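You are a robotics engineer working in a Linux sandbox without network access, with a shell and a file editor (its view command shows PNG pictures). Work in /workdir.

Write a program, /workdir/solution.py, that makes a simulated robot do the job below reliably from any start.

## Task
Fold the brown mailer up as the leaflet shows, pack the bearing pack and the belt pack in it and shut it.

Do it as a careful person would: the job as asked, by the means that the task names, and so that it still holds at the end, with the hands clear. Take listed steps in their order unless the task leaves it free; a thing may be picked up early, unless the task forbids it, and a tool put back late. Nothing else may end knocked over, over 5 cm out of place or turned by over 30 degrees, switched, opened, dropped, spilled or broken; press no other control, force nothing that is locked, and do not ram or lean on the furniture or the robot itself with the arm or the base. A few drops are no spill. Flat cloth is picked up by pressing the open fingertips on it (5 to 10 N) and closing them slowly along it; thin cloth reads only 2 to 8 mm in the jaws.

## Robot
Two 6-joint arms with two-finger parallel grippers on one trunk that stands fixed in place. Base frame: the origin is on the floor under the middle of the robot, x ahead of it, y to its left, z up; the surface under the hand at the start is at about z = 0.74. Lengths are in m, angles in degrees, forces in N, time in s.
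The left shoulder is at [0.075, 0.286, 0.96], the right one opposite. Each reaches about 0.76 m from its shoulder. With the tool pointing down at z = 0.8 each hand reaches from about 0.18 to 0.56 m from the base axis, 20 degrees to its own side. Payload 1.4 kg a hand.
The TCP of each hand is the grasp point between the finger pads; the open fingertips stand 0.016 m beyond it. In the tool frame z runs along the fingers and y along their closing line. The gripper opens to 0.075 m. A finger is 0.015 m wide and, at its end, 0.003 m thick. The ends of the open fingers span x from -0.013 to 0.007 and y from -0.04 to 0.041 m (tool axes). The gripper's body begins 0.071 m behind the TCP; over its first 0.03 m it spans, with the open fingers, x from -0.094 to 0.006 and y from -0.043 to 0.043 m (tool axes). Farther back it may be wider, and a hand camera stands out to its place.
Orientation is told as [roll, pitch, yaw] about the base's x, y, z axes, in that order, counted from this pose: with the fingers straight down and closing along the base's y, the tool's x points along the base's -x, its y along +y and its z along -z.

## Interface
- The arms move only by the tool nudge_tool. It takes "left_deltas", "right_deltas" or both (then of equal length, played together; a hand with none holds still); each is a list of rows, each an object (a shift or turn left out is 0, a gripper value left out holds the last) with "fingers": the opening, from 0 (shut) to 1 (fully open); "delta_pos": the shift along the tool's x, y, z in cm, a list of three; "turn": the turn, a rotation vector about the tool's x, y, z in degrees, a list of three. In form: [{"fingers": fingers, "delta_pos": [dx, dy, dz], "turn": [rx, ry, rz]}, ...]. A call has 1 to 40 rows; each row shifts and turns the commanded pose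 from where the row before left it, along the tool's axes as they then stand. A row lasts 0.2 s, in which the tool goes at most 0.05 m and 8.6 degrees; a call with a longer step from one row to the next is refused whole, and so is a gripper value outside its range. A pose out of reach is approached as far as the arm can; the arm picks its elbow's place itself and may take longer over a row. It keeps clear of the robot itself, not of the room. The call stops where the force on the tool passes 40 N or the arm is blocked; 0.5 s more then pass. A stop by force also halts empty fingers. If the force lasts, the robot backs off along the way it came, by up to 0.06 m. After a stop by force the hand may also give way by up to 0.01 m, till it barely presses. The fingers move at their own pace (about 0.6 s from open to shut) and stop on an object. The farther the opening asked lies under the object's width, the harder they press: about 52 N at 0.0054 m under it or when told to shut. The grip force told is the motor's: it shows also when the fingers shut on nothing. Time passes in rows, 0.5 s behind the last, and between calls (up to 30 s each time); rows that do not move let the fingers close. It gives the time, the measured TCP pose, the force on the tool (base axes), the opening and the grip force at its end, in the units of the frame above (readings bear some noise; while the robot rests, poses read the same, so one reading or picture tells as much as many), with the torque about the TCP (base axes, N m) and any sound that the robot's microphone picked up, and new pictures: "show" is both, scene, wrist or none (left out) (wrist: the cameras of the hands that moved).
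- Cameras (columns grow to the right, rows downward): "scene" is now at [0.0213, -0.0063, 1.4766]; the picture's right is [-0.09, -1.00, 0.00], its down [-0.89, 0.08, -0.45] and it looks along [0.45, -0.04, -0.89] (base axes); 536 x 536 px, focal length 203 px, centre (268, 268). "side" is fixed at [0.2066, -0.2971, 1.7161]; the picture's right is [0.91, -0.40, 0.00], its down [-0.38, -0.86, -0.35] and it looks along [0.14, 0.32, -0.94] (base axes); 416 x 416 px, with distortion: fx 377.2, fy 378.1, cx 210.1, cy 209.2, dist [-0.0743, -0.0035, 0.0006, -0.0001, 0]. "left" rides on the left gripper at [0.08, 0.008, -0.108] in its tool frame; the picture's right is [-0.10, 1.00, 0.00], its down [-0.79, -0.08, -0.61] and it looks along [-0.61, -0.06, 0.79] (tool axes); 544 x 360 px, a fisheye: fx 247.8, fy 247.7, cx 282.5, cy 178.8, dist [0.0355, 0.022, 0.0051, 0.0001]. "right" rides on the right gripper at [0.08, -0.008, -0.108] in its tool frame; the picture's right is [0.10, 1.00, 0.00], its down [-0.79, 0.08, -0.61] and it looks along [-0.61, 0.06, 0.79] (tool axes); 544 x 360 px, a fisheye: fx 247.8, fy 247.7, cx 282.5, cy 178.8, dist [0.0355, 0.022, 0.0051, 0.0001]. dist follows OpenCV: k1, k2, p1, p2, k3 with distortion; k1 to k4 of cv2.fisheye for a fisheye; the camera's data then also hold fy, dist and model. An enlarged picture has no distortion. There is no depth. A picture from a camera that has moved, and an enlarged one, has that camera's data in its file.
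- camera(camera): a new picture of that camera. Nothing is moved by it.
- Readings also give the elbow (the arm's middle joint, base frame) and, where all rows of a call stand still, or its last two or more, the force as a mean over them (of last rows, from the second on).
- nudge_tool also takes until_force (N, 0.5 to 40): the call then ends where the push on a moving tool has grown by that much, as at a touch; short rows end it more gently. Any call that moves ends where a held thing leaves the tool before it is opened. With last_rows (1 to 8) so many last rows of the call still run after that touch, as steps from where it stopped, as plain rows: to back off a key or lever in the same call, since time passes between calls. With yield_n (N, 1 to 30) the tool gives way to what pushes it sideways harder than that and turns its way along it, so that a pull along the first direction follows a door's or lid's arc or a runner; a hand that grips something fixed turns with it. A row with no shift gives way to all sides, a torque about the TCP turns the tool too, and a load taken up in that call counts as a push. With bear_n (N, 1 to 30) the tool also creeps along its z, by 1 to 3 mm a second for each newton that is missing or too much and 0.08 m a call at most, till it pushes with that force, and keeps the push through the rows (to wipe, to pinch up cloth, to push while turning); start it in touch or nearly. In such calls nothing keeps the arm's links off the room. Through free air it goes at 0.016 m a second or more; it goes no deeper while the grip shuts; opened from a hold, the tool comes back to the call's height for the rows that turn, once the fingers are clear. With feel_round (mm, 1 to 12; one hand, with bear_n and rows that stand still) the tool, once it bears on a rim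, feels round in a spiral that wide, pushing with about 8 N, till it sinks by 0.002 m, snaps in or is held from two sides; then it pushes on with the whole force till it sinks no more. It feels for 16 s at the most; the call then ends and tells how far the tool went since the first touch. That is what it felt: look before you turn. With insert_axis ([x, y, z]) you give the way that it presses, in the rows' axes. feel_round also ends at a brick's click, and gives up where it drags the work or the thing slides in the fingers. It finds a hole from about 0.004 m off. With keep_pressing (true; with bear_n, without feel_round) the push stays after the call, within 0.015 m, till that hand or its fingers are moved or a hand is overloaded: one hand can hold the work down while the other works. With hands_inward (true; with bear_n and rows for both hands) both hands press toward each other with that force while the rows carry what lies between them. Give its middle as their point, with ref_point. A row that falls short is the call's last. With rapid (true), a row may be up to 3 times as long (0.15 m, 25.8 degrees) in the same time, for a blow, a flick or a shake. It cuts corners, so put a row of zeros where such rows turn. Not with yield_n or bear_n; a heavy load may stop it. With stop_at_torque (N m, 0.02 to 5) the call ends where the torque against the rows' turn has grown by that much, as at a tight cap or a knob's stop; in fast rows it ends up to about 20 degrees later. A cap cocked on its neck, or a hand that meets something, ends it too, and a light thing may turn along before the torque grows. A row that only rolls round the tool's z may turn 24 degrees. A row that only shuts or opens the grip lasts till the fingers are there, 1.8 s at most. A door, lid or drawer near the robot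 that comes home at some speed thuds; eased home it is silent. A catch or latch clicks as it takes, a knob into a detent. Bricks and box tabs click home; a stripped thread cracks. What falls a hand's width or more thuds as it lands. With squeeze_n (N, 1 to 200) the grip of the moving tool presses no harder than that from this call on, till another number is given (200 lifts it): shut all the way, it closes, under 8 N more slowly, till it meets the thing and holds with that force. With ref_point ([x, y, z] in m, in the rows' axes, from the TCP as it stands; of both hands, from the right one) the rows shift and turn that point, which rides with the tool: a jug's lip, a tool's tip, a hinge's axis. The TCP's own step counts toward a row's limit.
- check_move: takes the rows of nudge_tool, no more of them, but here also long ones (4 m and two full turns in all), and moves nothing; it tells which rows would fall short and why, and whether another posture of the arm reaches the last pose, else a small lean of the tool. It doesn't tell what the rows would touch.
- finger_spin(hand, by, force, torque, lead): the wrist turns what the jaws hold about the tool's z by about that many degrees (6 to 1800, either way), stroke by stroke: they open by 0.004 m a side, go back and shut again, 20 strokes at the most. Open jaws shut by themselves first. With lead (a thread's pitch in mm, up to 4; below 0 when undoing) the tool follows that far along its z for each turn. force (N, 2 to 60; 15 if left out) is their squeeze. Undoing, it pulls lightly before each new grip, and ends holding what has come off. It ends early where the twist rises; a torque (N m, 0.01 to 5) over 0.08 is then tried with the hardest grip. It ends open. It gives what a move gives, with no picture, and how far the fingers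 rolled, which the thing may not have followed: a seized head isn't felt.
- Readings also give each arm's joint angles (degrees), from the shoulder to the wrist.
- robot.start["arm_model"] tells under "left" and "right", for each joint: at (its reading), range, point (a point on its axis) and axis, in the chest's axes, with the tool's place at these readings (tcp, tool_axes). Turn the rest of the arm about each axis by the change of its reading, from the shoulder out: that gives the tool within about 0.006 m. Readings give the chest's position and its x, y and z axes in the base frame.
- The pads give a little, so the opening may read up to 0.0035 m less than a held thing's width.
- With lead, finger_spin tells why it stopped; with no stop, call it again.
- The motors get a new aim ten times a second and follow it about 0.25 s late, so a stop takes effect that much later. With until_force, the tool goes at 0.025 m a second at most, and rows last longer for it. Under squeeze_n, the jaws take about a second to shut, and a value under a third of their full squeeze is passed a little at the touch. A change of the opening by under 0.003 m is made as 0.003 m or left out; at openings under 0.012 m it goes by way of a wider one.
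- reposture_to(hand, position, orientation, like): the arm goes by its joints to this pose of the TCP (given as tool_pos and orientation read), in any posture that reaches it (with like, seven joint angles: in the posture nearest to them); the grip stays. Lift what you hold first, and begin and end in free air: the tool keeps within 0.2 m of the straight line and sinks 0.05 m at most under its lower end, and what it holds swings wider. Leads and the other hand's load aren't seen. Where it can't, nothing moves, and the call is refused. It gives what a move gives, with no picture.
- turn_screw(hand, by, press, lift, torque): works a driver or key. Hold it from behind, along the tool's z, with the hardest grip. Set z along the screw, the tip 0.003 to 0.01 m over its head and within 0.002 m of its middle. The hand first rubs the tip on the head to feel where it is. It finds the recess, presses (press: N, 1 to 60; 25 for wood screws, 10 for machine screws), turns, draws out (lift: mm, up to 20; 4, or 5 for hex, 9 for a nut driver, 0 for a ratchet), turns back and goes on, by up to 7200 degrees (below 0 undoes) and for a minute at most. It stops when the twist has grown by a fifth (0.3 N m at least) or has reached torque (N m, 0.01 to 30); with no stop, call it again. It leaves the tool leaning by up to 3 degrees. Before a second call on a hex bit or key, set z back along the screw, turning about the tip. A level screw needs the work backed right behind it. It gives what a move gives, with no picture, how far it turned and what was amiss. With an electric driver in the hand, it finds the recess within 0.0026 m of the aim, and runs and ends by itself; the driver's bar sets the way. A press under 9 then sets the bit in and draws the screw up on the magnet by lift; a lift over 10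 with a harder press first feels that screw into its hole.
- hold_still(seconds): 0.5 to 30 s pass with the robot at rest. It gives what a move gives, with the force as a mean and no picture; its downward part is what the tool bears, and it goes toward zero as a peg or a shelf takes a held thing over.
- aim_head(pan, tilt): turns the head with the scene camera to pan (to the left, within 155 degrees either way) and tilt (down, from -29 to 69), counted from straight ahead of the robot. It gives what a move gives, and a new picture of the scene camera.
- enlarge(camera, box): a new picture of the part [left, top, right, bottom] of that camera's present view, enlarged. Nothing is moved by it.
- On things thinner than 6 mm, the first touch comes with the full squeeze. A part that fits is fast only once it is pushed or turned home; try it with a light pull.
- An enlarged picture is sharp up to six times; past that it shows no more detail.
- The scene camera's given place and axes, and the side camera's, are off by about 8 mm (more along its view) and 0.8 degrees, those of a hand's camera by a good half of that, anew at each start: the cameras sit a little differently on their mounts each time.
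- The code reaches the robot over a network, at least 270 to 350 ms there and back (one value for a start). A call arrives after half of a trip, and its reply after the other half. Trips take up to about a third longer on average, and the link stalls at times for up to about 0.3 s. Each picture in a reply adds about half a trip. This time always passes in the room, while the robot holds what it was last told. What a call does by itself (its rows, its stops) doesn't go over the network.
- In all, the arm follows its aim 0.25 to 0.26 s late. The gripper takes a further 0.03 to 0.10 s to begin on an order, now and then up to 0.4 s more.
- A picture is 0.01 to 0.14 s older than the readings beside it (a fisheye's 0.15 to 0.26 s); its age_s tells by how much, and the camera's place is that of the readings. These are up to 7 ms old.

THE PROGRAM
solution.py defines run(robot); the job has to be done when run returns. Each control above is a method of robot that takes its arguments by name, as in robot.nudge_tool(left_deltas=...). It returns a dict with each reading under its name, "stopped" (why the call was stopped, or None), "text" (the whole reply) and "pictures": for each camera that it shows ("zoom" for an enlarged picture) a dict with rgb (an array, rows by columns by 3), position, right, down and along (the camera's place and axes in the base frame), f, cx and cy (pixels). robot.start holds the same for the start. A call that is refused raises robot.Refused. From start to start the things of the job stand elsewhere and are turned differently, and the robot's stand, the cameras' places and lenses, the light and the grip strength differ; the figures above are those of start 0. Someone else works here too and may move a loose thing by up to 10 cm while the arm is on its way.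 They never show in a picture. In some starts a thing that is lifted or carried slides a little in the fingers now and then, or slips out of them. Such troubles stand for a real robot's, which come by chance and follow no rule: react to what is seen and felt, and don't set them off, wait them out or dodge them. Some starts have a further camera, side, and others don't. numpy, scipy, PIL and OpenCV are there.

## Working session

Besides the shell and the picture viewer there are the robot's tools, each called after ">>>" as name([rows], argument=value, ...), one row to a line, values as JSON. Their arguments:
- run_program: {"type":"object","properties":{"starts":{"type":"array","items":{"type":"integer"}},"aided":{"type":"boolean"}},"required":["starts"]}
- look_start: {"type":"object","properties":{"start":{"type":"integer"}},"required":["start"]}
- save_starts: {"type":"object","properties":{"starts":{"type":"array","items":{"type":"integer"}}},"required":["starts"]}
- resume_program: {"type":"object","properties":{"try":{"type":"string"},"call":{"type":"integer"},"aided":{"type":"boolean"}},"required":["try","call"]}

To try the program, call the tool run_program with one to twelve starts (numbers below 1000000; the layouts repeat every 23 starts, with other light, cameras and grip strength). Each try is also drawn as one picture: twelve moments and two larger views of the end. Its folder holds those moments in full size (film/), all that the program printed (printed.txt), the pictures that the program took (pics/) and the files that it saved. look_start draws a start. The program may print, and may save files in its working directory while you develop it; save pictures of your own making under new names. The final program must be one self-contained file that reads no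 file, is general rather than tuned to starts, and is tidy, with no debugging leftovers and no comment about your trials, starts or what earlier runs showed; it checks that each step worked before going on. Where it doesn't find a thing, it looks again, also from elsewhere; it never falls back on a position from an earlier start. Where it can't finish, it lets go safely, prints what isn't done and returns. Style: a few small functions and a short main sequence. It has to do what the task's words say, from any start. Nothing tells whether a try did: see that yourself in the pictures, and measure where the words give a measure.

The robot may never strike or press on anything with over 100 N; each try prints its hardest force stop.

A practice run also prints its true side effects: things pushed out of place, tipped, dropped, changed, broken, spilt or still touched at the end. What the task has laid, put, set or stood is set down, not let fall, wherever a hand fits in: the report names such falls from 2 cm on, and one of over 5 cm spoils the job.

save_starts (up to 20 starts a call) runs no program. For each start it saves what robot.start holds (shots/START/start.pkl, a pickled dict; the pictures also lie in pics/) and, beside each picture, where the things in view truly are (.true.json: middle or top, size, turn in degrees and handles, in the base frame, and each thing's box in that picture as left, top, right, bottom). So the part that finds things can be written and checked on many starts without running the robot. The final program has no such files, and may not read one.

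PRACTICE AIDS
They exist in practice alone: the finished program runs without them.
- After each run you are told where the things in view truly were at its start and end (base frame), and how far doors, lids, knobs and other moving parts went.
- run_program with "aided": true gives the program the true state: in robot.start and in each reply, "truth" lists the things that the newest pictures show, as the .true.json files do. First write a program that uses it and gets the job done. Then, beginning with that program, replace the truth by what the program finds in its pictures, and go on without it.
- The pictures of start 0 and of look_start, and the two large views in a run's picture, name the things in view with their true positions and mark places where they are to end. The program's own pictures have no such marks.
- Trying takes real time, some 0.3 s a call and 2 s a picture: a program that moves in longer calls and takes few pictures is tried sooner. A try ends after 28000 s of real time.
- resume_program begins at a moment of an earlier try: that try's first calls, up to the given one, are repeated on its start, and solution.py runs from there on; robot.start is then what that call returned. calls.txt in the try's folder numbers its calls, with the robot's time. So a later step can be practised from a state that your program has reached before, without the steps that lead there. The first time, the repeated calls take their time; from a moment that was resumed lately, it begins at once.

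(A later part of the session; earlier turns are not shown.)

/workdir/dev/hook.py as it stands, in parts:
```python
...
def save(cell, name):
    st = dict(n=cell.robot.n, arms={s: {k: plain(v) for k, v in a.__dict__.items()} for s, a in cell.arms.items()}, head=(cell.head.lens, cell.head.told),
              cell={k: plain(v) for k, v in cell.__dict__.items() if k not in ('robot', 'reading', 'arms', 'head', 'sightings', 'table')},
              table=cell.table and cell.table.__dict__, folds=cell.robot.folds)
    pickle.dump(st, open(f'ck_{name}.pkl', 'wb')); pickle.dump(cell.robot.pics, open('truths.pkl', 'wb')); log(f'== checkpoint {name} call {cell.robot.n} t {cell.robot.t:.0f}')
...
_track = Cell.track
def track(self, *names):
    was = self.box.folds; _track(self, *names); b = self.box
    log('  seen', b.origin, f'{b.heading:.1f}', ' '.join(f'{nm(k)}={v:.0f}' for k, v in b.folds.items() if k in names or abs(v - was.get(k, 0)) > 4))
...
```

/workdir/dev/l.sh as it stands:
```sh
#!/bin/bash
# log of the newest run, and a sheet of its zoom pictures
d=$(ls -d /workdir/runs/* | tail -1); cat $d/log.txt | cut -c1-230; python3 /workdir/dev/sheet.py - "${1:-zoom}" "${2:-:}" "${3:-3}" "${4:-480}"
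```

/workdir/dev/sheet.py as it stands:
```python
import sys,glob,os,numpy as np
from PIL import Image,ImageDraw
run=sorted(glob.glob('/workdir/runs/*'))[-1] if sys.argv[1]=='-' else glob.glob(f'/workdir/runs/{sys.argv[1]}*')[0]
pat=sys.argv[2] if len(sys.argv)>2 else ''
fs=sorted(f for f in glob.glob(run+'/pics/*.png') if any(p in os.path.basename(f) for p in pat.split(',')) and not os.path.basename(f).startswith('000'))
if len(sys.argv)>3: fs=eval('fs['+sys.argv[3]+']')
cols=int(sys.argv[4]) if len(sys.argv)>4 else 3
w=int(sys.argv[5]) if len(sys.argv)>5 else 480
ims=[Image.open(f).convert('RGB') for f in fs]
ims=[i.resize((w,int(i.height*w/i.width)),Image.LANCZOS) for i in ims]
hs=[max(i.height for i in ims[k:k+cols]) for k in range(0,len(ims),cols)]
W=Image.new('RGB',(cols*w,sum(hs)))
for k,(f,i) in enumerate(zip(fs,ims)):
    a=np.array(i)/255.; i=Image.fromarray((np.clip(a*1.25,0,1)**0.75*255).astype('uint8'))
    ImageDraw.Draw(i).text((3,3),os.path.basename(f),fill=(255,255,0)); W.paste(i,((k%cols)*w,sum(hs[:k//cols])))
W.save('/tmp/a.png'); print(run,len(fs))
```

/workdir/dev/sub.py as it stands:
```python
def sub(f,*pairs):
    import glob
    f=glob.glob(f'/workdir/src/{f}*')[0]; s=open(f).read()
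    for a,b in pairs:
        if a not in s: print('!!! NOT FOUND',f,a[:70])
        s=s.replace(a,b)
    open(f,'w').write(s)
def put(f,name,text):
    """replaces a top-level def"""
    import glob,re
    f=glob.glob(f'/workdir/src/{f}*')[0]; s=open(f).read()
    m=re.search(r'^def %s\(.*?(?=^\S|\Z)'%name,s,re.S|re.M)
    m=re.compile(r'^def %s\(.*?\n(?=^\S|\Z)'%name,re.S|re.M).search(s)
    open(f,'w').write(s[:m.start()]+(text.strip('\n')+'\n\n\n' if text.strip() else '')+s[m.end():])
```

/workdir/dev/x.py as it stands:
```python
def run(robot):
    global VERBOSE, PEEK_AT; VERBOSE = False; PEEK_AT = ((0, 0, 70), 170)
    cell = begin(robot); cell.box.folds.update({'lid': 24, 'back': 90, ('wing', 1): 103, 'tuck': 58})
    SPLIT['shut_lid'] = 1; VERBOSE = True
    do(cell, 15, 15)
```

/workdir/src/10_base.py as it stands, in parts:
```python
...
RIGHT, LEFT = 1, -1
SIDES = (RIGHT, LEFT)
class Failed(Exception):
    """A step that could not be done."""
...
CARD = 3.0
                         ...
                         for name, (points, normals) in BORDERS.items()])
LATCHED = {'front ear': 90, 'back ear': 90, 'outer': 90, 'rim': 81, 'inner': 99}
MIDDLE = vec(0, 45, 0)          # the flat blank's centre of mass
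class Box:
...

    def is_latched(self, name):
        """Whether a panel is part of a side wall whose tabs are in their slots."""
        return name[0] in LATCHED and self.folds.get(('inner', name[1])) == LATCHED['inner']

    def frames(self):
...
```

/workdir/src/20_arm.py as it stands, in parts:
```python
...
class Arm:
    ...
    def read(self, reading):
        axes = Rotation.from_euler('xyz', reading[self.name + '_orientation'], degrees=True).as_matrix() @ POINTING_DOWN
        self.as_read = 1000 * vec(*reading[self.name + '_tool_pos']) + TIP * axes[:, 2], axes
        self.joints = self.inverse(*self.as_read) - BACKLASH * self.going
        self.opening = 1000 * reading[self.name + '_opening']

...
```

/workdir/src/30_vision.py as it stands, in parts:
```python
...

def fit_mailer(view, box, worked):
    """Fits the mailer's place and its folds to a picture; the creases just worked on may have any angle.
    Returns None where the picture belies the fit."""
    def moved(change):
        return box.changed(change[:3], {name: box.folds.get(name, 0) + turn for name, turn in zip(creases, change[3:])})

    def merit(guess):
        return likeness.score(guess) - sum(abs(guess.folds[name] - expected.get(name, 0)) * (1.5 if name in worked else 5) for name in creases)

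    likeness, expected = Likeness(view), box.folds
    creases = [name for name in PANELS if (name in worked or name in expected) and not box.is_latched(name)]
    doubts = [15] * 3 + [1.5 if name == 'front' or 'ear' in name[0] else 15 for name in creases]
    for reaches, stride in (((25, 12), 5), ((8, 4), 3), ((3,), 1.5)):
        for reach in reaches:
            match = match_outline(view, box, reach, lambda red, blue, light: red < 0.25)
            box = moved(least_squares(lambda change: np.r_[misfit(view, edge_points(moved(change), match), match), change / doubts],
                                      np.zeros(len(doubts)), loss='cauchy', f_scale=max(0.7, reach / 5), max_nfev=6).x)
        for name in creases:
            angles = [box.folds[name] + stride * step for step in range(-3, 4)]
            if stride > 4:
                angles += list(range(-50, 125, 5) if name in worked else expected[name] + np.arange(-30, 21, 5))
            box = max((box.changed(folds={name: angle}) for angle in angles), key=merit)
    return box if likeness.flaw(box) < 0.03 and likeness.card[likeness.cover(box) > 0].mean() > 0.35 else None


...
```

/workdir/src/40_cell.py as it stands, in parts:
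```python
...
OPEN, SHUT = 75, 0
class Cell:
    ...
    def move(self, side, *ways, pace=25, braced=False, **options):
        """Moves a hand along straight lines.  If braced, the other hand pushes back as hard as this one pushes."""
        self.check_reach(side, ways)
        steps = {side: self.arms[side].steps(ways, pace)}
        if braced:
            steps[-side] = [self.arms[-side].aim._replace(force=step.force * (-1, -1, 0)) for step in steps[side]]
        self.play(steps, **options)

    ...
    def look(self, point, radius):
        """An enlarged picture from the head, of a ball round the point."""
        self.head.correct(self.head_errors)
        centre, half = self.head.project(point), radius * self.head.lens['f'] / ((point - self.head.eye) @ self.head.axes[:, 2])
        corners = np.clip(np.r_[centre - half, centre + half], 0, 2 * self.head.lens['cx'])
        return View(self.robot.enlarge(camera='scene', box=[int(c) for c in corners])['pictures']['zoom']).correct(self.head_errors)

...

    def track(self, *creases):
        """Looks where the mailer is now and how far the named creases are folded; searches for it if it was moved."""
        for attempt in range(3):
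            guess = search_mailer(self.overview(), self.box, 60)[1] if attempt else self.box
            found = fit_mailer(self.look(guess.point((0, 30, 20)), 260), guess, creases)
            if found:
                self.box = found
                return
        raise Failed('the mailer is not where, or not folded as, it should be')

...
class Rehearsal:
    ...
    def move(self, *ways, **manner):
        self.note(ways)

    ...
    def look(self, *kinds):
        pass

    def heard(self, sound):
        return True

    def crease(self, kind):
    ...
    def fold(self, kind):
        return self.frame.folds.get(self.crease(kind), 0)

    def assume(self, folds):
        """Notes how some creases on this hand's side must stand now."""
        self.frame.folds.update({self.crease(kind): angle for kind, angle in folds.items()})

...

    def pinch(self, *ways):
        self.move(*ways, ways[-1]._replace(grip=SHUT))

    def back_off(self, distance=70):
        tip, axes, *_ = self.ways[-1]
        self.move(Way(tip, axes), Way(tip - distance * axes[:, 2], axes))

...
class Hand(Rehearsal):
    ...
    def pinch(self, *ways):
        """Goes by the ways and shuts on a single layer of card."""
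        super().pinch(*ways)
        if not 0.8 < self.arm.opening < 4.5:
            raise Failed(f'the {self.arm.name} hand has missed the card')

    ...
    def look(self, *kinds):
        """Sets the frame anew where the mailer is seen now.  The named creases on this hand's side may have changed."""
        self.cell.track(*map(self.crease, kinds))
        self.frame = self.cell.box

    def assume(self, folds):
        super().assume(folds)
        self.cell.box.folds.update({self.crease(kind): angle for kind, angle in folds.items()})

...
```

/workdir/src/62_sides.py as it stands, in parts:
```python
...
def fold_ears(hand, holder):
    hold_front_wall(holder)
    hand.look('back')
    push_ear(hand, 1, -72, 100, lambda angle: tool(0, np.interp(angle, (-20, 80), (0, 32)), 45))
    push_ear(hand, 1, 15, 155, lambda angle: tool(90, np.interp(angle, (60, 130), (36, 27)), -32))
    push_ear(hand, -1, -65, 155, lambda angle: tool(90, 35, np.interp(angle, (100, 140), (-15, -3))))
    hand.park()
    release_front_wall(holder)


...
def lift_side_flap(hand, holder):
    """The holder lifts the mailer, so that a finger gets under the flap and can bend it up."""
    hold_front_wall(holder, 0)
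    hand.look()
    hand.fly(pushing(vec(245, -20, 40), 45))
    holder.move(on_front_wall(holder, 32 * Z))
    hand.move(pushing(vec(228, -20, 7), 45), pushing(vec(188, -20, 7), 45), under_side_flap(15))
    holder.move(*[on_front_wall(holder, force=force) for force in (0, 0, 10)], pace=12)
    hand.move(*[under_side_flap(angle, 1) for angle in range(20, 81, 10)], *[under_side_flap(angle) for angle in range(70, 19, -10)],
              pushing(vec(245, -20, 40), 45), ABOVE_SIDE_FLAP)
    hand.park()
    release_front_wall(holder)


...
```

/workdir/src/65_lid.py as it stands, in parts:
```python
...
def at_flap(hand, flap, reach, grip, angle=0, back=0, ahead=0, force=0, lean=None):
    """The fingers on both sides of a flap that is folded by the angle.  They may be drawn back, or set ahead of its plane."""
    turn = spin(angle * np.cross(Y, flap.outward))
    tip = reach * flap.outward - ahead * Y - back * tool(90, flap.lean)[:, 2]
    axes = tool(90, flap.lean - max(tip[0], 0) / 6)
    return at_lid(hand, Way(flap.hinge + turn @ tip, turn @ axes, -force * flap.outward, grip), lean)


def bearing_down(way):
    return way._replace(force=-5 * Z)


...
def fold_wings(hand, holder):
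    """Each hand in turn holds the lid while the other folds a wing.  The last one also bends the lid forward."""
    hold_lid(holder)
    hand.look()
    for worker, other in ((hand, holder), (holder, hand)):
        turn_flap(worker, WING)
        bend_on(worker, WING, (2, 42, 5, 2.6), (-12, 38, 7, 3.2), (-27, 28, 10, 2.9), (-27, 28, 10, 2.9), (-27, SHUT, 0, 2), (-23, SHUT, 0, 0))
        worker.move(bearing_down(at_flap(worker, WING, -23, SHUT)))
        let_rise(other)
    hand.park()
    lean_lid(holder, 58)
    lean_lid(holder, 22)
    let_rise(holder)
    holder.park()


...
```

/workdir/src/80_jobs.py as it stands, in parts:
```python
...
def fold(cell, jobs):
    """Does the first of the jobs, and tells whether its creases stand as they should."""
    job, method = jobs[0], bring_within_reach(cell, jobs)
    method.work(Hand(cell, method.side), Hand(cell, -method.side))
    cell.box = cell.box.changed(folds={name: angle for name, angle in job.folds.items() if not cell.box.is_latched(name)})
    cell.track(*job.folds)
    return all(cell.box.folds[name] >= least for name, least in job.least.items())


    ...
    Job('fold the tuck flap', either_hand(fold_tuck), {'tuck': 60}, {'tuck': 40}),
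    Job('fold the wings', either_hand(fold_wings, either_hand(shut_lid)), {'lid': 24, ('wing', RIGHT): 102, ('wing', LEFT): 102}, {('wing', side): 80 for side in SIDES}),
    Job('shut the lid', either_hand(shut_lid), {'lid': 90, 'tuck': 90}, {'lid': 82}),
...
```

>>> resume_program(try="076_start0", call=380, aided=true)

```text
start 0: the program crashed; ended at 1066 s after 45 calls; force stops 0; side effects: none; picture: runs/078_start0/film.png
truly, at the start (base frame, m): brown mailer middle [0.391, -0.078, 0.741], turned -73.0 degrees; bearing pack middle [0.341, 0.198, 0.748], turned -30.0 degrees; brown mailer inside top [0.395, -0.077, 0.743], turned -73.0 degrees; belt pack middle [0.318, -0.303, 0.748], turned -83.0 degrees; brown mailer right front ear middle [0.347, -0.205, 0.741], turned to -0.0 degrees (shut 90.0, open 0.0); brown mailer left front ear middle [0.283, 0.001, 0.741], turned to -0.0 degrees (shut 90.0, open 0.0); brown mailer left inner wall middle [0.337, 0.095, 0.741], turned to 0.0 degrees (shut 90.0, open 0.0); brown mailer left wall top middle [0.347, 0.065, 0.741], turned to 0.0 degrees (shut 90.0, open 0.0); brown mailer right outer wall middle [0.426, -0.19, 0.741], turned to -0.0 degrees (shut 90.0, open 0.0); brown mailer right wall top middle [0.436, -0.221, 0.741], turned to 0.0 degrees (shut 90.0, open 0.0); brown mailer left outer wall middle [0.356, 0.034, 0.741], turned to -0.0 degrees (shut 90.0, open 0.0); brown mailer front wall middle [0.314, -0.102, 0.741], turned to 0.0 degrees (shut 90.0, open 0.0); brown mailer right inner wall middle [0.445, -0.252, 0.741], turned to 0.0 degrees (shut 90.0, open 0.0); brown mailer left back ear middle [0.436, 0.049, 0.741], turned to 0.0 degrees (shut 90.0, open 0.0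); brown mailer right back ear middle [0.5, -0.157, 0.741], turned to 0.0 degrees (shut 90.0, open 0.0); brown mailer back wall middle [0.469, -0.054, 0.741], turned to -0.0 degrees (shut 90.0, open 0.0)
truly, at the end (base frame, m): brown mailer middle [0.43, 0.074, 0.741], turned -96.0 degrees; bearing pack middle [0.432, 0.103, 0.751], turned -9.0 degrees; brown mailer inside top [0.434, 0.073, 0.743], turned -96.0 degrees; belt pack middle [0.422, 0.043, 0.751], turned -9.0 degrees; brown mailer tuck flap middle [0.38, 0.079, 0.858], turned to 57.6 degrees (shut 90.0, open 0.0); silicone sock middle [0.323, 0.498, 0.75], turned -90.0 degrees; brown mailer left wall top middle [0.439, 0.159, 0.8], turned to 81.2 degrees (shut 90.0, open 0.0); brown mailer left outer wall middle [0.439, 0.162, 0.771], turned to 89.6 degrees (shut 90.0, open 0.0); brown mailer left inner wall middle [0.439, 0.155, 0.772], turned to 98.0 degrees (shut 90.0, open 0.0); brown mailer front wall middle [0.378, 0.079, 0.77], turned to 90.6 degrees (shut 90.0, open 0.0); brown mailer lid middle [0.443, 0.072, 0.832], turned to 48.9 degrees (shut 90.0, open 0.0); brown mailer right wall top middle [0.421, -0.011, 0.8], turned to 80.9 degrees (shut 90.0, open 0.0); brown mailer right front ear middle [0.392, -0.008, 0.769], turned to 89.5 degrees (shut 90.0, open 0.0); brown mailer right lid wing middle [0.422, 0.002, 0.817], turned to 103.2 degrees (shut 90.0, open 0.0); brown mailer right outer wall middle [0.421, -0.014, 0.771], turned to 89.6 degrees (shut 90.0, open 0.0); brown mailer right inner wall middle [0.421, -0.007, 0.772], turned to 98.3 degrees (shut 90.0, open 0.0)
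truly, parts that move: brown mailer right front ear turns from 90 (shut) to 0 (open) degrees: -0 at the start, -0 to 89.5 on the way, 89.5 at the end; brown mailer left front ear turns from 90 (shut) to 0 (open) degrees: -0 at the start, -0 to -0 on the way, -0 at the end; brown mailer left inner wall turns from 90 (shut) to 0 (open) degrees: 0 at the start, 0 to 98.1 on the way, 98 at the end; brown mailer left wall top turns from 90 (shut) to 0 (open) degrees: 0 at the start, 0 to 81.2 on the way, 81.2 at the end; brown mailer right outer wall turns from 90 (shut) to 0 (open) degrees: -0 at the start, -0 to 89.6 on the way, 89.6 at the end; brown mailer right wall top turns from 90 (shut) to 0 (open) degrees: 0 at the start, 0 to 80.9 on the way, 80.9 at the end; brown mailer left outer wall turns from 90 (shut) to 0 (open) degrees: -0 at the start, -0 to 89.6 on the way, 89.6 at the end; brown mailer front wall turns from 90 (shut) to 0 (open) degrees: 0 at the start, 0 to 90.7 on the way, 90.6 at the end
Traceback (most recent call last):
  File "solution.py", line 1738, in run
    do(cell, 15, 15)
    ~~^^^^^^^^^^^^^^
  File "solution.py", line 1717, in do
    if not ok and hasattr(cell.robot.r, 'nudge_tool'): raise Failed('not done: ' + JOBS[i].name)
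                                                       ^^^^^^^^^^^^^^^^^^^^^^^^^^^^^^^^^^^^^^^^^
<run_path>.Failed: not done: shut the lid
```

```bash
cd /workdir; dev/l.sh zoom -20::2 5 300 | grep -v " r aim"
```

```text
-- shut the lid shut_lid -1 18
== checkpoint pre15 call 380 t 0
  [383] TRUE [0.422, 0.069, 0.741] 0.0 tilt 0 back=90 front=90 lid=24 frontER=90 innerL=98 innerR=98 outerL=90 outerR=90 rimL=81 rimR=81 wingL=104 wingR=103
  [385] TRUE [0.421, 0.069, 0.741] -1.0 tilt 0 back=90
  [386] TRUE back=90 tuck=57
  seen [423.1  62.7 740.3] -1.0 lid=-31 back=126 tuck=77 wingL=110
387 1009s l aim [ 12. -18. 189.] err [-0.5 -2.9  1.5] F [-4. -7. -2.] o 46.0 
388 1011s l aim [ 12. -24. 161.] err [-0.6  0.2 -0.7] F [-4. -8. -2.] o 46.0 
  [389] TRUE back=90
390 1013s l aim [ 12. -26. 150.] err [ 0.9 -2.9  4.5] F [-4. -9.  1.] o 46.0 
  [391] TRUE back=90 lid=29
392 1015s l aim [ 12. -31. 137.] err [ -1.  -10.6   3.5] F [ 1. -4.  8.] o 45.6 
  [393] TRUE [0.424, 0.07, 0.742] -2.0 tilt 0 back=90 lid=41 tuck=61
394 1018s l aim [ 12. -42. 114.] err [ -1.3 -18.8   1.3] F [3. 3. 6.] o 48.0 
  [395] TRUE [0.425, 0.071, 0.741] -2.0 tilt 0 back=90 lid=60 tuck=63
396 1021s l aim [ 12. -45. 104.] err [ -3.  -17.9  -4.7] F [3. 1. 4.] o 38.4 
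  [397] TRUE [0.425, 0.071, 0.741] -3.0 tilt 0 back=90 lid=66
398 1024s l aim [ 12. -45.  97.] err [ -3.4 -19.1  -7.3] F [4. 2. 2.] o 32.8 
  [399] TRUE back=90 lid=71
400 1029s l aim [ 12. -54.  81.] err [ -4.1 -12.9  -8.5] F [4. 2. 0.] o 33.2 
  [401] TRUE back=90 lid=77
402 1033s l aim [ 12. -60.  67.] err [-3.7 -8.1 -5.9] F [-0. -1.  6.] o 33.2 
  [403] TRUE [0.425, 0.071, 0.742] -3.0 tilt 0 back=90 lid=80
404 1037s l aim [ 12. -62.  66.] err [-3.2 -8.3 -5.2] F [-3. -5.  1.] o 38.4 
  [405] TRUE [0.427, 0.071, 0.741] -3.0 tilt 0 back=90 lid=84
406 1040s l aim [ 12. -71.  68.] err [-2.9 -6.9 -3.4] F [-4. -7.  1.] o 50.4 
  [407] TRUE [0.429, 0.072, 0.742] -4.0 tilt 0 back=91 lid=82 tuck=61
408 1043s l aim [ 12. -80.  65.] err [-3.4 -7.3 -5.1] F [-3. -7.  1.] o 64.0 
  [409] TRUE [0.43, 0.072, 0.742] -4.0 tilt 0 back=91 lid=84 tuck=62
410 1044s l aim [ 12. -81.  55.] err [ -8.6 -13.8 -10. ] F [ 1. -0.  4.] o 64.0 
  [411] TRUE back=91
412 1047s l aim [ 12. -82.  48.] err [-14.  -21.2 -16.7] F [ 0. -2.  3.] o 64.0 
  [413] TRUE back=91 tuck=66
414 1048s l aim [ 12. -82.  48.] err [-14.1 -21.3 -16.9] F [-0. -2.  4.] o 64.0 
  [415] TRUE back=91
416 1051s l aim [-12. -82. 114.] err [ 2.6 -2.7  2.5] F [ 1. -1. -4.] o 64.0 
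  [419] TRUE [0.43, 0.074, 0.741] -6.0 tilt 0 back=91 lid=49
  [421] TRUE back=91
  [423] TRUE back=91 tuck=58
  [425] TRUE 
  seen [431.6  67.7 740.3] -6.6 lid=48 back=92 tuck=56
== checkpoint j15 call 425 t 1065
/workdir/runs/078_start0 10
```

View /tmp/a.png

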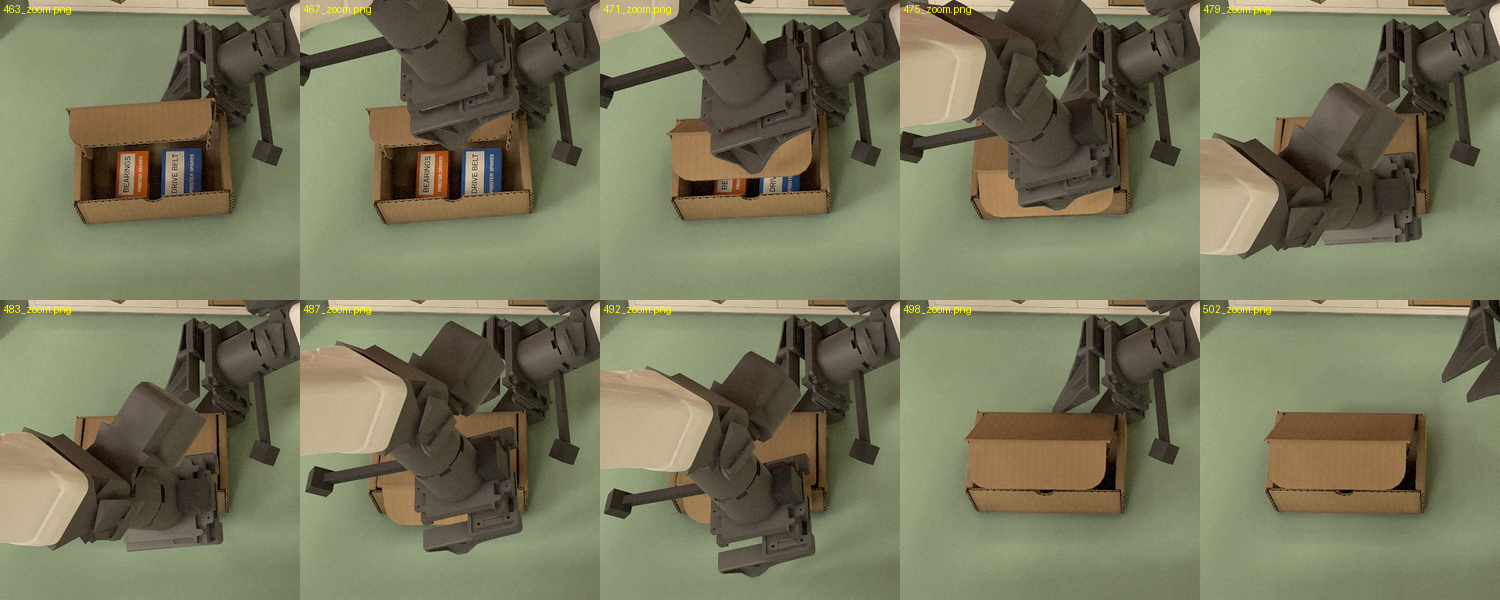

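```bash
cd /workdir; grep -n "is_latched\|LATCHED\|\.look(\|track(" src/*.py | cut -c1-190; python3 - <<'E'
exec(open('/workdir/dev/sub.py').read())
sub('10',("LATCHED = {'front ear': 90, 'back ear': 90, 'outer': 90, 'rim': 81, 'inner': 99}","LATCHED = {'front': 90, 'back': 90, 'front ear': 90, 'back ear': 90, 'outer': 90, 'rim': 81, 'inner': 99}\nWING_REST = 103                 # where a wing stays after it was pressed flat"),
('''    def is_latched(self, name):
        """Whether a panel is part of a side wall whose tabs are in their slots."""
        return name[0] in LATCHED and self.folds.get(('inner', name[1])) == LATCHED['inner']
''','''    def is_settled(self, name):
        """Whether a crease's angle is known for good: it is held by a side wall's tabs, or is that of a folded wing."""
        kind, sides = (name, SIDES) if isinstance(name, str) else (name[0], name[1:])
        if kind == 'wing':
            return self.folds.get(name) == WING_REST
        return kind in LATCHED and any(self.folds.get(('inner', side)) == LATCHED['inner'] for side in sides)
'''))
sub('30',("def fit_mailer(view, box, worked):","def fit_mailer(view, box, worked, alone):"),
("""the creases just worked on may have any angle.
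    Returns None""","""the creases just worked on may have any angle,
    and the others may have given a little, unless the first are to be fitted alone.  Returns None"""),
("(name in worked or name in expected) and not box.is_latched(name)]","(name in worked or name in expected and not alone) and not box.is_settled(name)]"))
sub('40',("    def track(self, *creases):","    def track(self, *creases, alone=False):"),("260), guess, creases)","260), guess, creases, alone)"),
("self.cell.track(*map(self.crease, kinds))","self.cell.track(*map(self.crease, kinds), alone=True)"))
sub('62',("    hand.look('back')\n","    hand.look('back', 'lid')\n"),("    hand.look()\n    if hand.fold('back') < 84","    hand.look('back', 'lid')\n    if hand.fold('back') < 84"))
sub('80',("is_latched","is_settled"),("{'lid': 24, ('wing', RIGHT): 102, ('wing', LEFT): 102}, {('wing', side): 80 for side in SIDES}","{'lid': 24}, {('wing', side): WING_REST for side in SIDES}"))
sub('65',("        worker.move(bearing_down(at_flap(worker, WING, -23, SHUT)))\n","        worker.check_grip(2)\n        worker.assume({'wing': WING_REST})\n        worker.move(bearing_down(at_flap(worker, WING, -23, SHUT)))\n"))
sub('40',("""    def pinch(self, *ways):
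        self.move(*ways, ways[-1]._replace(grip=SHUT))
""","""    def pinch(self, *ways):
        self.move(*ways, ways[-1]._replace(grip=SHUT))
        self.check_grip(1)
"""),("""    def heard(self, sound):
        return True
""","""    def check_grip(self, layers):
        pass

    def heard(self, sound):
        return True
"""),('''    def pinch(self, *ways):
        """Goes by the ways and shuts on a single layer of card."""
        super().pinch(*ways)
        if not 0.8 < self.arm.opening < 4.5:
            raise Failed(f'the {self.arm.name} hand has missed the card')
''','''    def check_grip(self, layers):
        if not -2.2 < self.arm.opening - layers * CARD < 1.5 * layers ** 2:
            raise Failed(f'the {self.arm.name} hand does not hold the card as it should')
'''))
E
sed -i "s/def track(self, \*names):/def track(self, *names, **kw):/; s/_track(self, \*names);/_track(self, *names, **kw);/" dev/hook.py; grep -n "track" dev/mk.py; sed -i "s/'lid': 24, 'back': 90, ('wing', 1): 103,/'lid': 24, 'back': 90, 'front': 90, ('wing', 1): 103, ('wing', -1): 103,/" dev/x.py; python3 dev/mk.py dev/x.py 076 j14
```

```text
src/10_base.py:123:LATCHED = {'front ear': 90, 'back ear': 90, 'outer': 90, 'rim': 81, 'inner': 99}
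src/10_base.py:144:    def is_latched(self, name):
src/10_base.py:146:        return name[0] in LATCHED and self.folds.get(('inner', name[1])) == LATCHED['inner']
src/30_vision.py:211:    creases = [name for name in PANELS if (name in worked or name in expected) and not box.is_latched(name)]
src/40_cell.py:103:    def track(self, *creases):
src/40_cell.py:107:            found = fit_mailer(self.look(guess.point((0, 30, 20)), 260), guess, creases)
src/40_cell.py:204:        self.cell.track(*map(self.crease, kinds))
src/45_table.py:125:    cell.track()
src/47_plan.py:90:    cell.track()
src/50_setup.py:10:            view = cell.look(box.point(MIDDLE), 270)
src/62_sides.py:34:    hand.look('back')
src/62_sides.py:68:    hand.look()
src/62_sides.py:93:        hand.assume(LATCHED)
src/62_sides.py:99:    hand.look()
src/65_lid.py:71:    hand.look()
src/65_lid.py:84:    hand.look()
src/65_lid.py:111:    hand.look()
src/70_packs.py:42:            yield cell.look(cell.packs[name].origin, 200)
src/70_packs.py:44:        yield from (cell.look(vec(420, y, cell.box.origin[2]), 300) for y in (0, -350, 350))
src/70_packs.py:131:    view, pack = cell.look(cell.box.origin, 150), PACKS[name]
src/70_packs.py:150:        cell.track()
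src/70_packs.py:153:        cell.track()
src/80_jobs.py:7:    cell.box = cell.box.changed(folds={name: angle for name, angle in job.folds.items() if not cell.box.is_latched(name)})
src/80_jobs.py:8:    cell.track(*job.folds)
src/80_jobs.py:30:            {('inner', side): LATCHED['inner']}))],
29:    C=g['Cell']; C.play=play; C.check_reach=check; C.look=C.overview=C.track=C.look_from_hand=lambda *a,**k:None; g['drag_toward']=lambda c,goal:setattr(c,'box',Box_(goal.origin,goal.heading,c.box.folds)); Box_=g['Box']; g['find_packs']=g['look_for_pack']=lambda *a:True; flip=itertools.cycle((False,True)); g['is_packed']=lambda *a:next(flip); g['save']=g['J']=g['check_hold']=lambda *a,**k:None; g['Arm'].learn_lag=lambda *a:None
resume 076_start0 call 380
dry run: worst margin 19 ('left', array([-235., -201.,  190.])) lowest body [39, 'right', array([10., 76., 36.])]
```

>>> resume_program(try="076_start0", call=380, aided=true)

```text
start 0: the program ran to its end; ended at 1064 s after 45 calls; force stops 0; side effects: none; picture: runs/079_start0/film.png
truly, at the start (base frame, m): brown mailer middle [0.391, -0.078, 0.741], turned -73.0 degrees; bearing pack middle [0.341, 0.198, 0.748], turned -30.0 degrees; brown mailer inside top [0.395, -0.077, 0.743], turned -73.0 degrees; belt pack middle [0.318, -0.303, 0.748], turned -83.0 degrees; brown mailer right front ear middle [0.347, -0.205, 0.741], turned to -0.0 degrees (shut 90.0, open 0.0); brown mailer left front ear middle [0.283, 0.001, 0.741], turned to -0.0 degrees (shut 90.0, open 0.0); brown mailer left inner wall middle [0.337, 0.095, 0.741], turned to 0.0 degrees (shut 90.0, open 0.0); brown mailer left wall top middle [0.347, 0.065, 0.741], turned to 0.0 degrees (shut 90.0, open 0.0); brown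 mailer right outer wall middle [0.426, -0.19, 0.741], turned to -0.0 degrees (shut 90.0, open 0.0); brown mailer right wall top middle [0.436, -0.221, 0.741], turned to 0.0 degrees (shut 90.0, open 0.0); brown mailer left outer wall middle [0.356, 0.034, 0.741], turned to -0.0 degrees (shut 90.0, open 0.0); brown mailer front wall middle [0.314, -0.102, 0.741], turned to 0.0 degrees (shut 90.0, open 0.0); brown mailer right inner wall middle [0.445, -0.252, 0.741], turned to 0.0 degrees (shut 90.0, open 0.0); brown mailer left back ear middle [0.436, 0.049, 0.741], turned to 0.0 degrees (shut 90.0, open 0.0); brown mailer right back ear middle [0.5, -0.157, 0.741], turned to 0.0 degrees (shut 90.0, open 0.0); brown mailer back wall middle [0.469, -0.054, 0.741], turned to -0.0 degrees (shut 90.0, open 0.0)
truly, at the end (base frame, m): brown mailer middle [0.422, 0.071, 0.741], turned -93.0 degrees; bearing pack middle [0.424, 0.1, 0.751], turned -5.0 degrees; brown mailer inside top [0.426, 0.071, 0.743], turned -93.0 degrees; belt pack middle [0.418, 0.04, 0.751], turned -6.0 degrees; brown mailer left wall top middle [0.426, 0.156, 0.8], turned to 81.3 degrees (shut 90.0, open 0.0); silicone sock middle [0.323, 0.498, 0.75], turned -90.0 degrees; brown mailer left outer wall middle [0.426, 0.16, 0.771], turned to 89.6 degrees (shut 90.0, open 0.0); brown mailer left inner wall middle [0.426, 0.152, 0.772], turned to 97.9 degrees (shut 90.0, open 0.0); brown mailer left lid wing middle [0.426, 0.143, 0.777], turned to 103.3 degrees (shut 90.0, open 0.0); brown mailer front wall middle [0.369, 0.074, 0.77], turned to 89.2 degrees (shut 90.0, open 0.0); brown mailer tuck flap middle [0.372, 0.073, 0.769], turned to 88.1 degrees (shut 90.0, open 0.0); brown mailer lid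 middle [0.422, 0.071, 0.797], turned to 91.4 degrees (shut 90.0, open 0.0); brown mailer right wall top middle [0.418, -0.014, 0.8], turned to 80.9 degrees (shut 90.0, open 0.0); brown mailer right outer wall middle [0.418, -0.017, 0.771], turned to 89.6 degrees (shut 90.0, open 0.0); brown mailer right inner wall middle [0.418, -0.01, 0.772], turned to 98.3 degrees (shut 90.0, open 0.0); brown mailer back wall middle [0.474, 0.069, 0.771], turned to 91.2 degrees (shut 90.0, open 0.0)
truly, parts that move: brown mailer right front ear turns from 90 (shut) to 0 (open) degrees: -0 at the start, -0 to 89.5 on the way, 89.5 at the end; brown mailer left front ear turns from 90 (shut) to 0 (open) degrees: -0 at the start, -0 to 89.5 on the way, 89.5 at the end; brown mailer left inner wall turns from 90 (shut) to 0 (open) degrees: 0 at the start, 0 to 98.1 on the way, 97.9 at the end; brown mailer left wall top turns from 90 (shut) to 0 (open) degrees: 0 at the start, 0 to 81.3 on the way, 81.3 at the end; brown mailer right outer wall turns from 90 (shut) to 0 (open) degrees: -0 at the start, -0 to 89.6 on the way, 89.6 at the end; brown mailer right wall top turns from 90 (shut) to 0 (open) degrees: 0 at the start, 0 to 80.9 on the way, 80.9 at the end; brown mailer left outer wall turns from 90 (shut) to 0 (open) degrees: -0 at the start, -0 to 89.6 on the way, 89.6 at the end; brown mailer front wall turns from 90 (shut) to 0 (open) degrees: 0 at the start, 0 to 90.4 on the way, 89.2 at the end
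```

```bash
cd /workdir; sed -i "s/g\['Arm'\].learn_lag=lambda/g['Arm'].learn_lag=g['Hand'].check_grip=lambda/" dev/mk.py; dev/l.sh zoom -20::2 5 300 | grep -v " r aim"
```

```text
-- shut the lid shut_lid -1 18
== checkpoint pre15 call 380 t 0
  [383] TRUE [0.422, 0.069, 0.741] 0.0 tilt 0 back=90 front=90 lid=24 frontER=90 innerL=98 innerR=98 outerL=90 outerR=90 rimL=81 rimR=81 wingL=104 wingR=103
  [385] TRUE back=90
  [386] TRUE back=90 tuck=57
  seen [422.9  62.6 740.3] -0.9 
387 1008s l aim [ 12.   6. 197.] err [ 0.  -3.   1.2] F [-4. -8. -3.] o 46.0 
388 1010s l aim [ 12.   3. 169.] err [-0.9 -1.   0.3] F [-3. -8. -2.] o 46.0 
  [389] TRUE back=90
390 1012s l aim [ 12.   1. 158.] err [ 0.8 -1.   1.3] F [-4. -9. -1.] o 46.0 
  [391] TRUE back=90 lid=26 tuck=59
392 1014s l aim [ 12.  -3. 145.] err [-3.9 -6.  -4.4] F [ 3. -1.  4.] o 46.0 
  [393] TRUE [0.422, 0.071, 0.741] -2.0 tilt 0 back=90 lid=35 tuck=69
394 1016s l aim [ 12.  -8. 125.] err [-3.6  3.9 -0.3] F [ 1. -1.  6.] o 49.2 
  [395] TRUE [0.421, 0.071, 0.741] -2.0 tilt 0 back=90 lid=37 tuck=96
396 1020s l aim [ 12. -11. 115.] err [-4.  -2.9 -1.9] F [4. 5. 3.] o 39.6 
  [397] TRUE [0.421, 0.072, 0.741] -2.0 tilt 0 back=90 lid=45 tuck=107
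398 1023s l aim [ 12. -10. 108.] err [-5.  -6.4 -1.7] F [3. 4. 3.] o 32.8 
  [399] TRUE back=90 lid=49 tuck=116
400 1027s l aim [ 12. -20.  92.] err [-5.3 -6.8 -3.8] F [4. 3. 1.] o 32.8 
  [401] TRUE back=90 lid=63
402 1032s l aim [ 12. -26.  78.] err [-4.9 -7.1 -5.9] F [-0. -1.  7.] o 33.2 
  [403] TRUE back=90 lid=73 tuck=113
404 1035s l aim [ 12. -28.  78.] err [-3.5 -2.6 -0.9] F [-4. -8.  3.] o 36.4 g 4
  [405] TRUE [0.422, 0.071, 0.741] -3.0 tilt 0 back=90 tuck=104
406 1039s l aim [ 12. -37.  79.] err [-2.3  3.1  0.2] F [-4. -7.  2.] o 50.4 
  [407] TRUE back=90 tuck=102
408 1041s l aim [ 12. -46.  76.] err [-2.2  7.8  0.3] F [-5. -6.  2.] o 64.4 
  [409] TRUE back=91 lid=76 tuck=101
410 1043s l aim [ 12. -47.  66.] err [-2.6  6.  -2.4] F [1. 0. 6.] o 64.4 
  [411] TRUE back=91 front=89 lid=87 tuck=92
412 1045s l aim [ 12. -48.  59.] err [-2.4  6.   0.3] F [ 1.  2. 10.] o 64.4 
  [413] TRUE back=91 lid=91 tuck=88 frontEL=90
414 1047s l aim [ 12. -48.  59.] err [-2.4  6.   0.3] F [ 1.  2. 11.] o 64.4 
  [415] TRUE back=91
416 1050s l aim [-12. -48. 125.] err [0.2 2.5 3.4] F [ 1. -1. -3.] o 64.4 
  [419] TRUE back=91
  [421] TRUE back=91
  [423] TRUE back=91
  [425] TRUE back=91
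  seen [423.5  65.  740.3] -3.0 lid=120 tuck=90
== checkpoint j15 call 425 t 1064
/workdir/runs/079_start0 10
```

```bash
cd /workdir; cp -r src src_079; python3 - <<'E'
from PIL import Image; import glob
a=[sorted(glob.glob(f'/workdir/runs/{r}_start0/pics/*zoom.png'))[-1] for r in ('079','075','078')]
im=Image.new('RGB',(1500,500))
for i,f in enumerate(a):
    p=Image.open(f); w=p.size[0]; c=.2 if i!=1 else 0; im.paste(p.crop((int(w*c),int(w*c),int(w*(1-c)),int(w*(1-c)))).resize((500,500)),(500*i,0)); print(f,p.size)
im.save('/tmp/a.png')
E
sed -n '/^class Likeness/,/^def fit_mailer/p' src/30_vision.py; cat src/70_packs.py | sed -n '/^def make_room/,$p'
```

```text
/workdir/runs/079_start0/pics/504_zoom.png (536, 536)
/workdir/runs/075_start0/pics/525_zoom.png (536, 536)
/workdir/runs/078_start0/pics/504_zoom.png (536, 536)
class Likeness:
    """Scores how well a mailer explains a picture: by the card that it covers, and by the dark lines of its cut edges."""

    def __init__(self, view):
        self.view = view
        lines = cv2.morphologyEx(view.light, cv2.MORPH_BLACKHAT, np.ones((7, 7)))
        self.card = cv2.morphologyEx(((view.red > 0.31) & (view.light > 2.9)).astype('uint8'), cv2.MORPH_CLOSE, np.ones((5, 5))) > 0
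        self.table = is_table(view.red, view.blue, view.light) & ~self.card
        self.worth = (1.3 * self.card - 0.7 * self.table - 0.3).astype('float32')
        self.lines = cv2.GaussianBlur(np.clip(4 * lines - 0.5, 0, 1) * self.card, (0, 0), 2)

    def cover(self, box):
        mask = np.zeros(self.card.shape, 'uint8')
        for name, (axes, origin) in box.frames().items():
            corners = np.round(8 * self.view.project(origin + PANELS[name].outline @ axes[:, :2].T) - 4).astype('int32')
            cv2.fillPoly(mask, [corners], 1, shift=3)
        return mask

    def score(self, box):
        points, outward, _ = (part[IS_CUT] for part in box.edges())
        facing = np.clip(2 * dot(outward, unit(self.view.eye - points)), 0, 1) * (box.first_hit(self.view.eye, points + outward) > 1)
        column, row = np.clip(self.view.project(points), 0, vec(*self.card.shape[::-1]) - 1).astype(int).T
        return cv2.sumElems(self.worth * self.cover(box))[0] + 40 * facing @ self.lines[row, column]

    def flaw(self, box):
        """The share of the mailer's area that is seen to be table, or by which the card is seen to reach beyond it."""
        cover, margin = self.cover(box), np.ones((9, 9))
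        blobs = cv2.connectedComponents(self.card.astype('uint8'))[1]
        beyond = np.isin(blobs, blobs[self.card & (cover > 0)]) & (cv2.dilate(cover, margin, iterations=4) > cv2.dilate(cover, margin))
        beyond &= cv2.dilate(self.table.astype('uint8'), margin, iterations=2) > 0
        return ((self.table & (cv2.erode(cover, margin) > 0)).sum() + beyond.sum()) / max(1, cover.sum())


def fit_mailer(view, box, worked, alone):
def make_room(cell, jobs):
    """Puts aside the packs that lie where the flat blank has to go."""
    trial, route = copy.copy(cell), [centre_and_turn(cell.box)[0]]
    trial.packs = {}
    while jobs:
        goal, count = best_place(trial, jobs)
        route.append(centre_and_turn(goal)[0])
        trial.box, jobs = goal.changed(folds={name: fold for job in jobs[:count] for name, fold in job.folds.items()}), jobs[count:]
    for name, pack in list(cell.packs.items()):
        apart = abs(flat(pack.origin) - np.array(route)).min()
        if apart < 295:
            put_aside(cell, name, np.array(route), apart + 20)


def reach_berths(hand, helper):
    hand.move(*[Way(vec(x, 0, height), tool(0, PACKING_LEAN), grip=60) for x in (-30, 30) for height in (5, 85)])


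def is_packed(cell, name):
    """Whether a pack's colour is seen inside the mailer."""
    view, pack = cell.look(cell.box.origin, 150), PACKS[name]
    points = cell.box.point([(x, y, CARD + PACK_HEIGHT) for x in range(-76, 77, 2) for y in range(-48, 49, 2)])
    return 4 * pack.is_its_colour(*view.sample(view.project(points))).sum() > 0.15 * pack.length * pack.width


def stow(cell, jobs):
    """Fetches a pack and lays it in the mailer, carrying it low and round the lid.  Tells whether it lies there."""
    name = jobs[0].name
    if not is_packed(cell, name):
        look_for_pack(cell, name)
        if max(grasp_frame(cell, name, side, PACKING_LEAN)[1] for side in SIDES) < ENOUGH:
            put_aside(cell, name, flat(cell.box.origin[None]))
        side = max(SIDES, key=lambda side: grasp_frame(cell, name, side, PACKING_LEAN)[1])
        bring_within_reach(cell, [jobs[0]._replace(methods=[Method(reach_berths, side)]), *jobs[1:]])
        pick_up(cell, name, side, PACKING_LEAN)
        x, y, _ = cell.box.local(cell.packs[name].origin)
        round_lid = ([(np.sign(x) * 250, 60, 38)] if y > 60 else []) + [(np.sign(x) * 190, -10, 38)]
        ways = [placed(cell.box, side, Way(vec(*point) * (side, 1, 1), tool(0, PACKING_LEAN))) for point in round_lid]
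        cell.fly({side: [way for way in ways if cell.arms[side].margin(way) > 2] or [cell.parking(side)]})
        cell.track()
        cell.move(side, cell.arms[side].aim._replace(tip=cell.arms[side].aim.tip * (1, 1, 0) + (cell.box.origin[2] + 85) * Z))
        set_down(Hand(cell, side, Box(cell.box.point((PACKS[name].berth, 0, CARD)), cell.box.heading - 90 * side)), name, PACKING_LEAN, 82)
        cell.track()
        if not is_packed(cell, name):
            return False
    cell.packs.pop(name, None)
    return True
```

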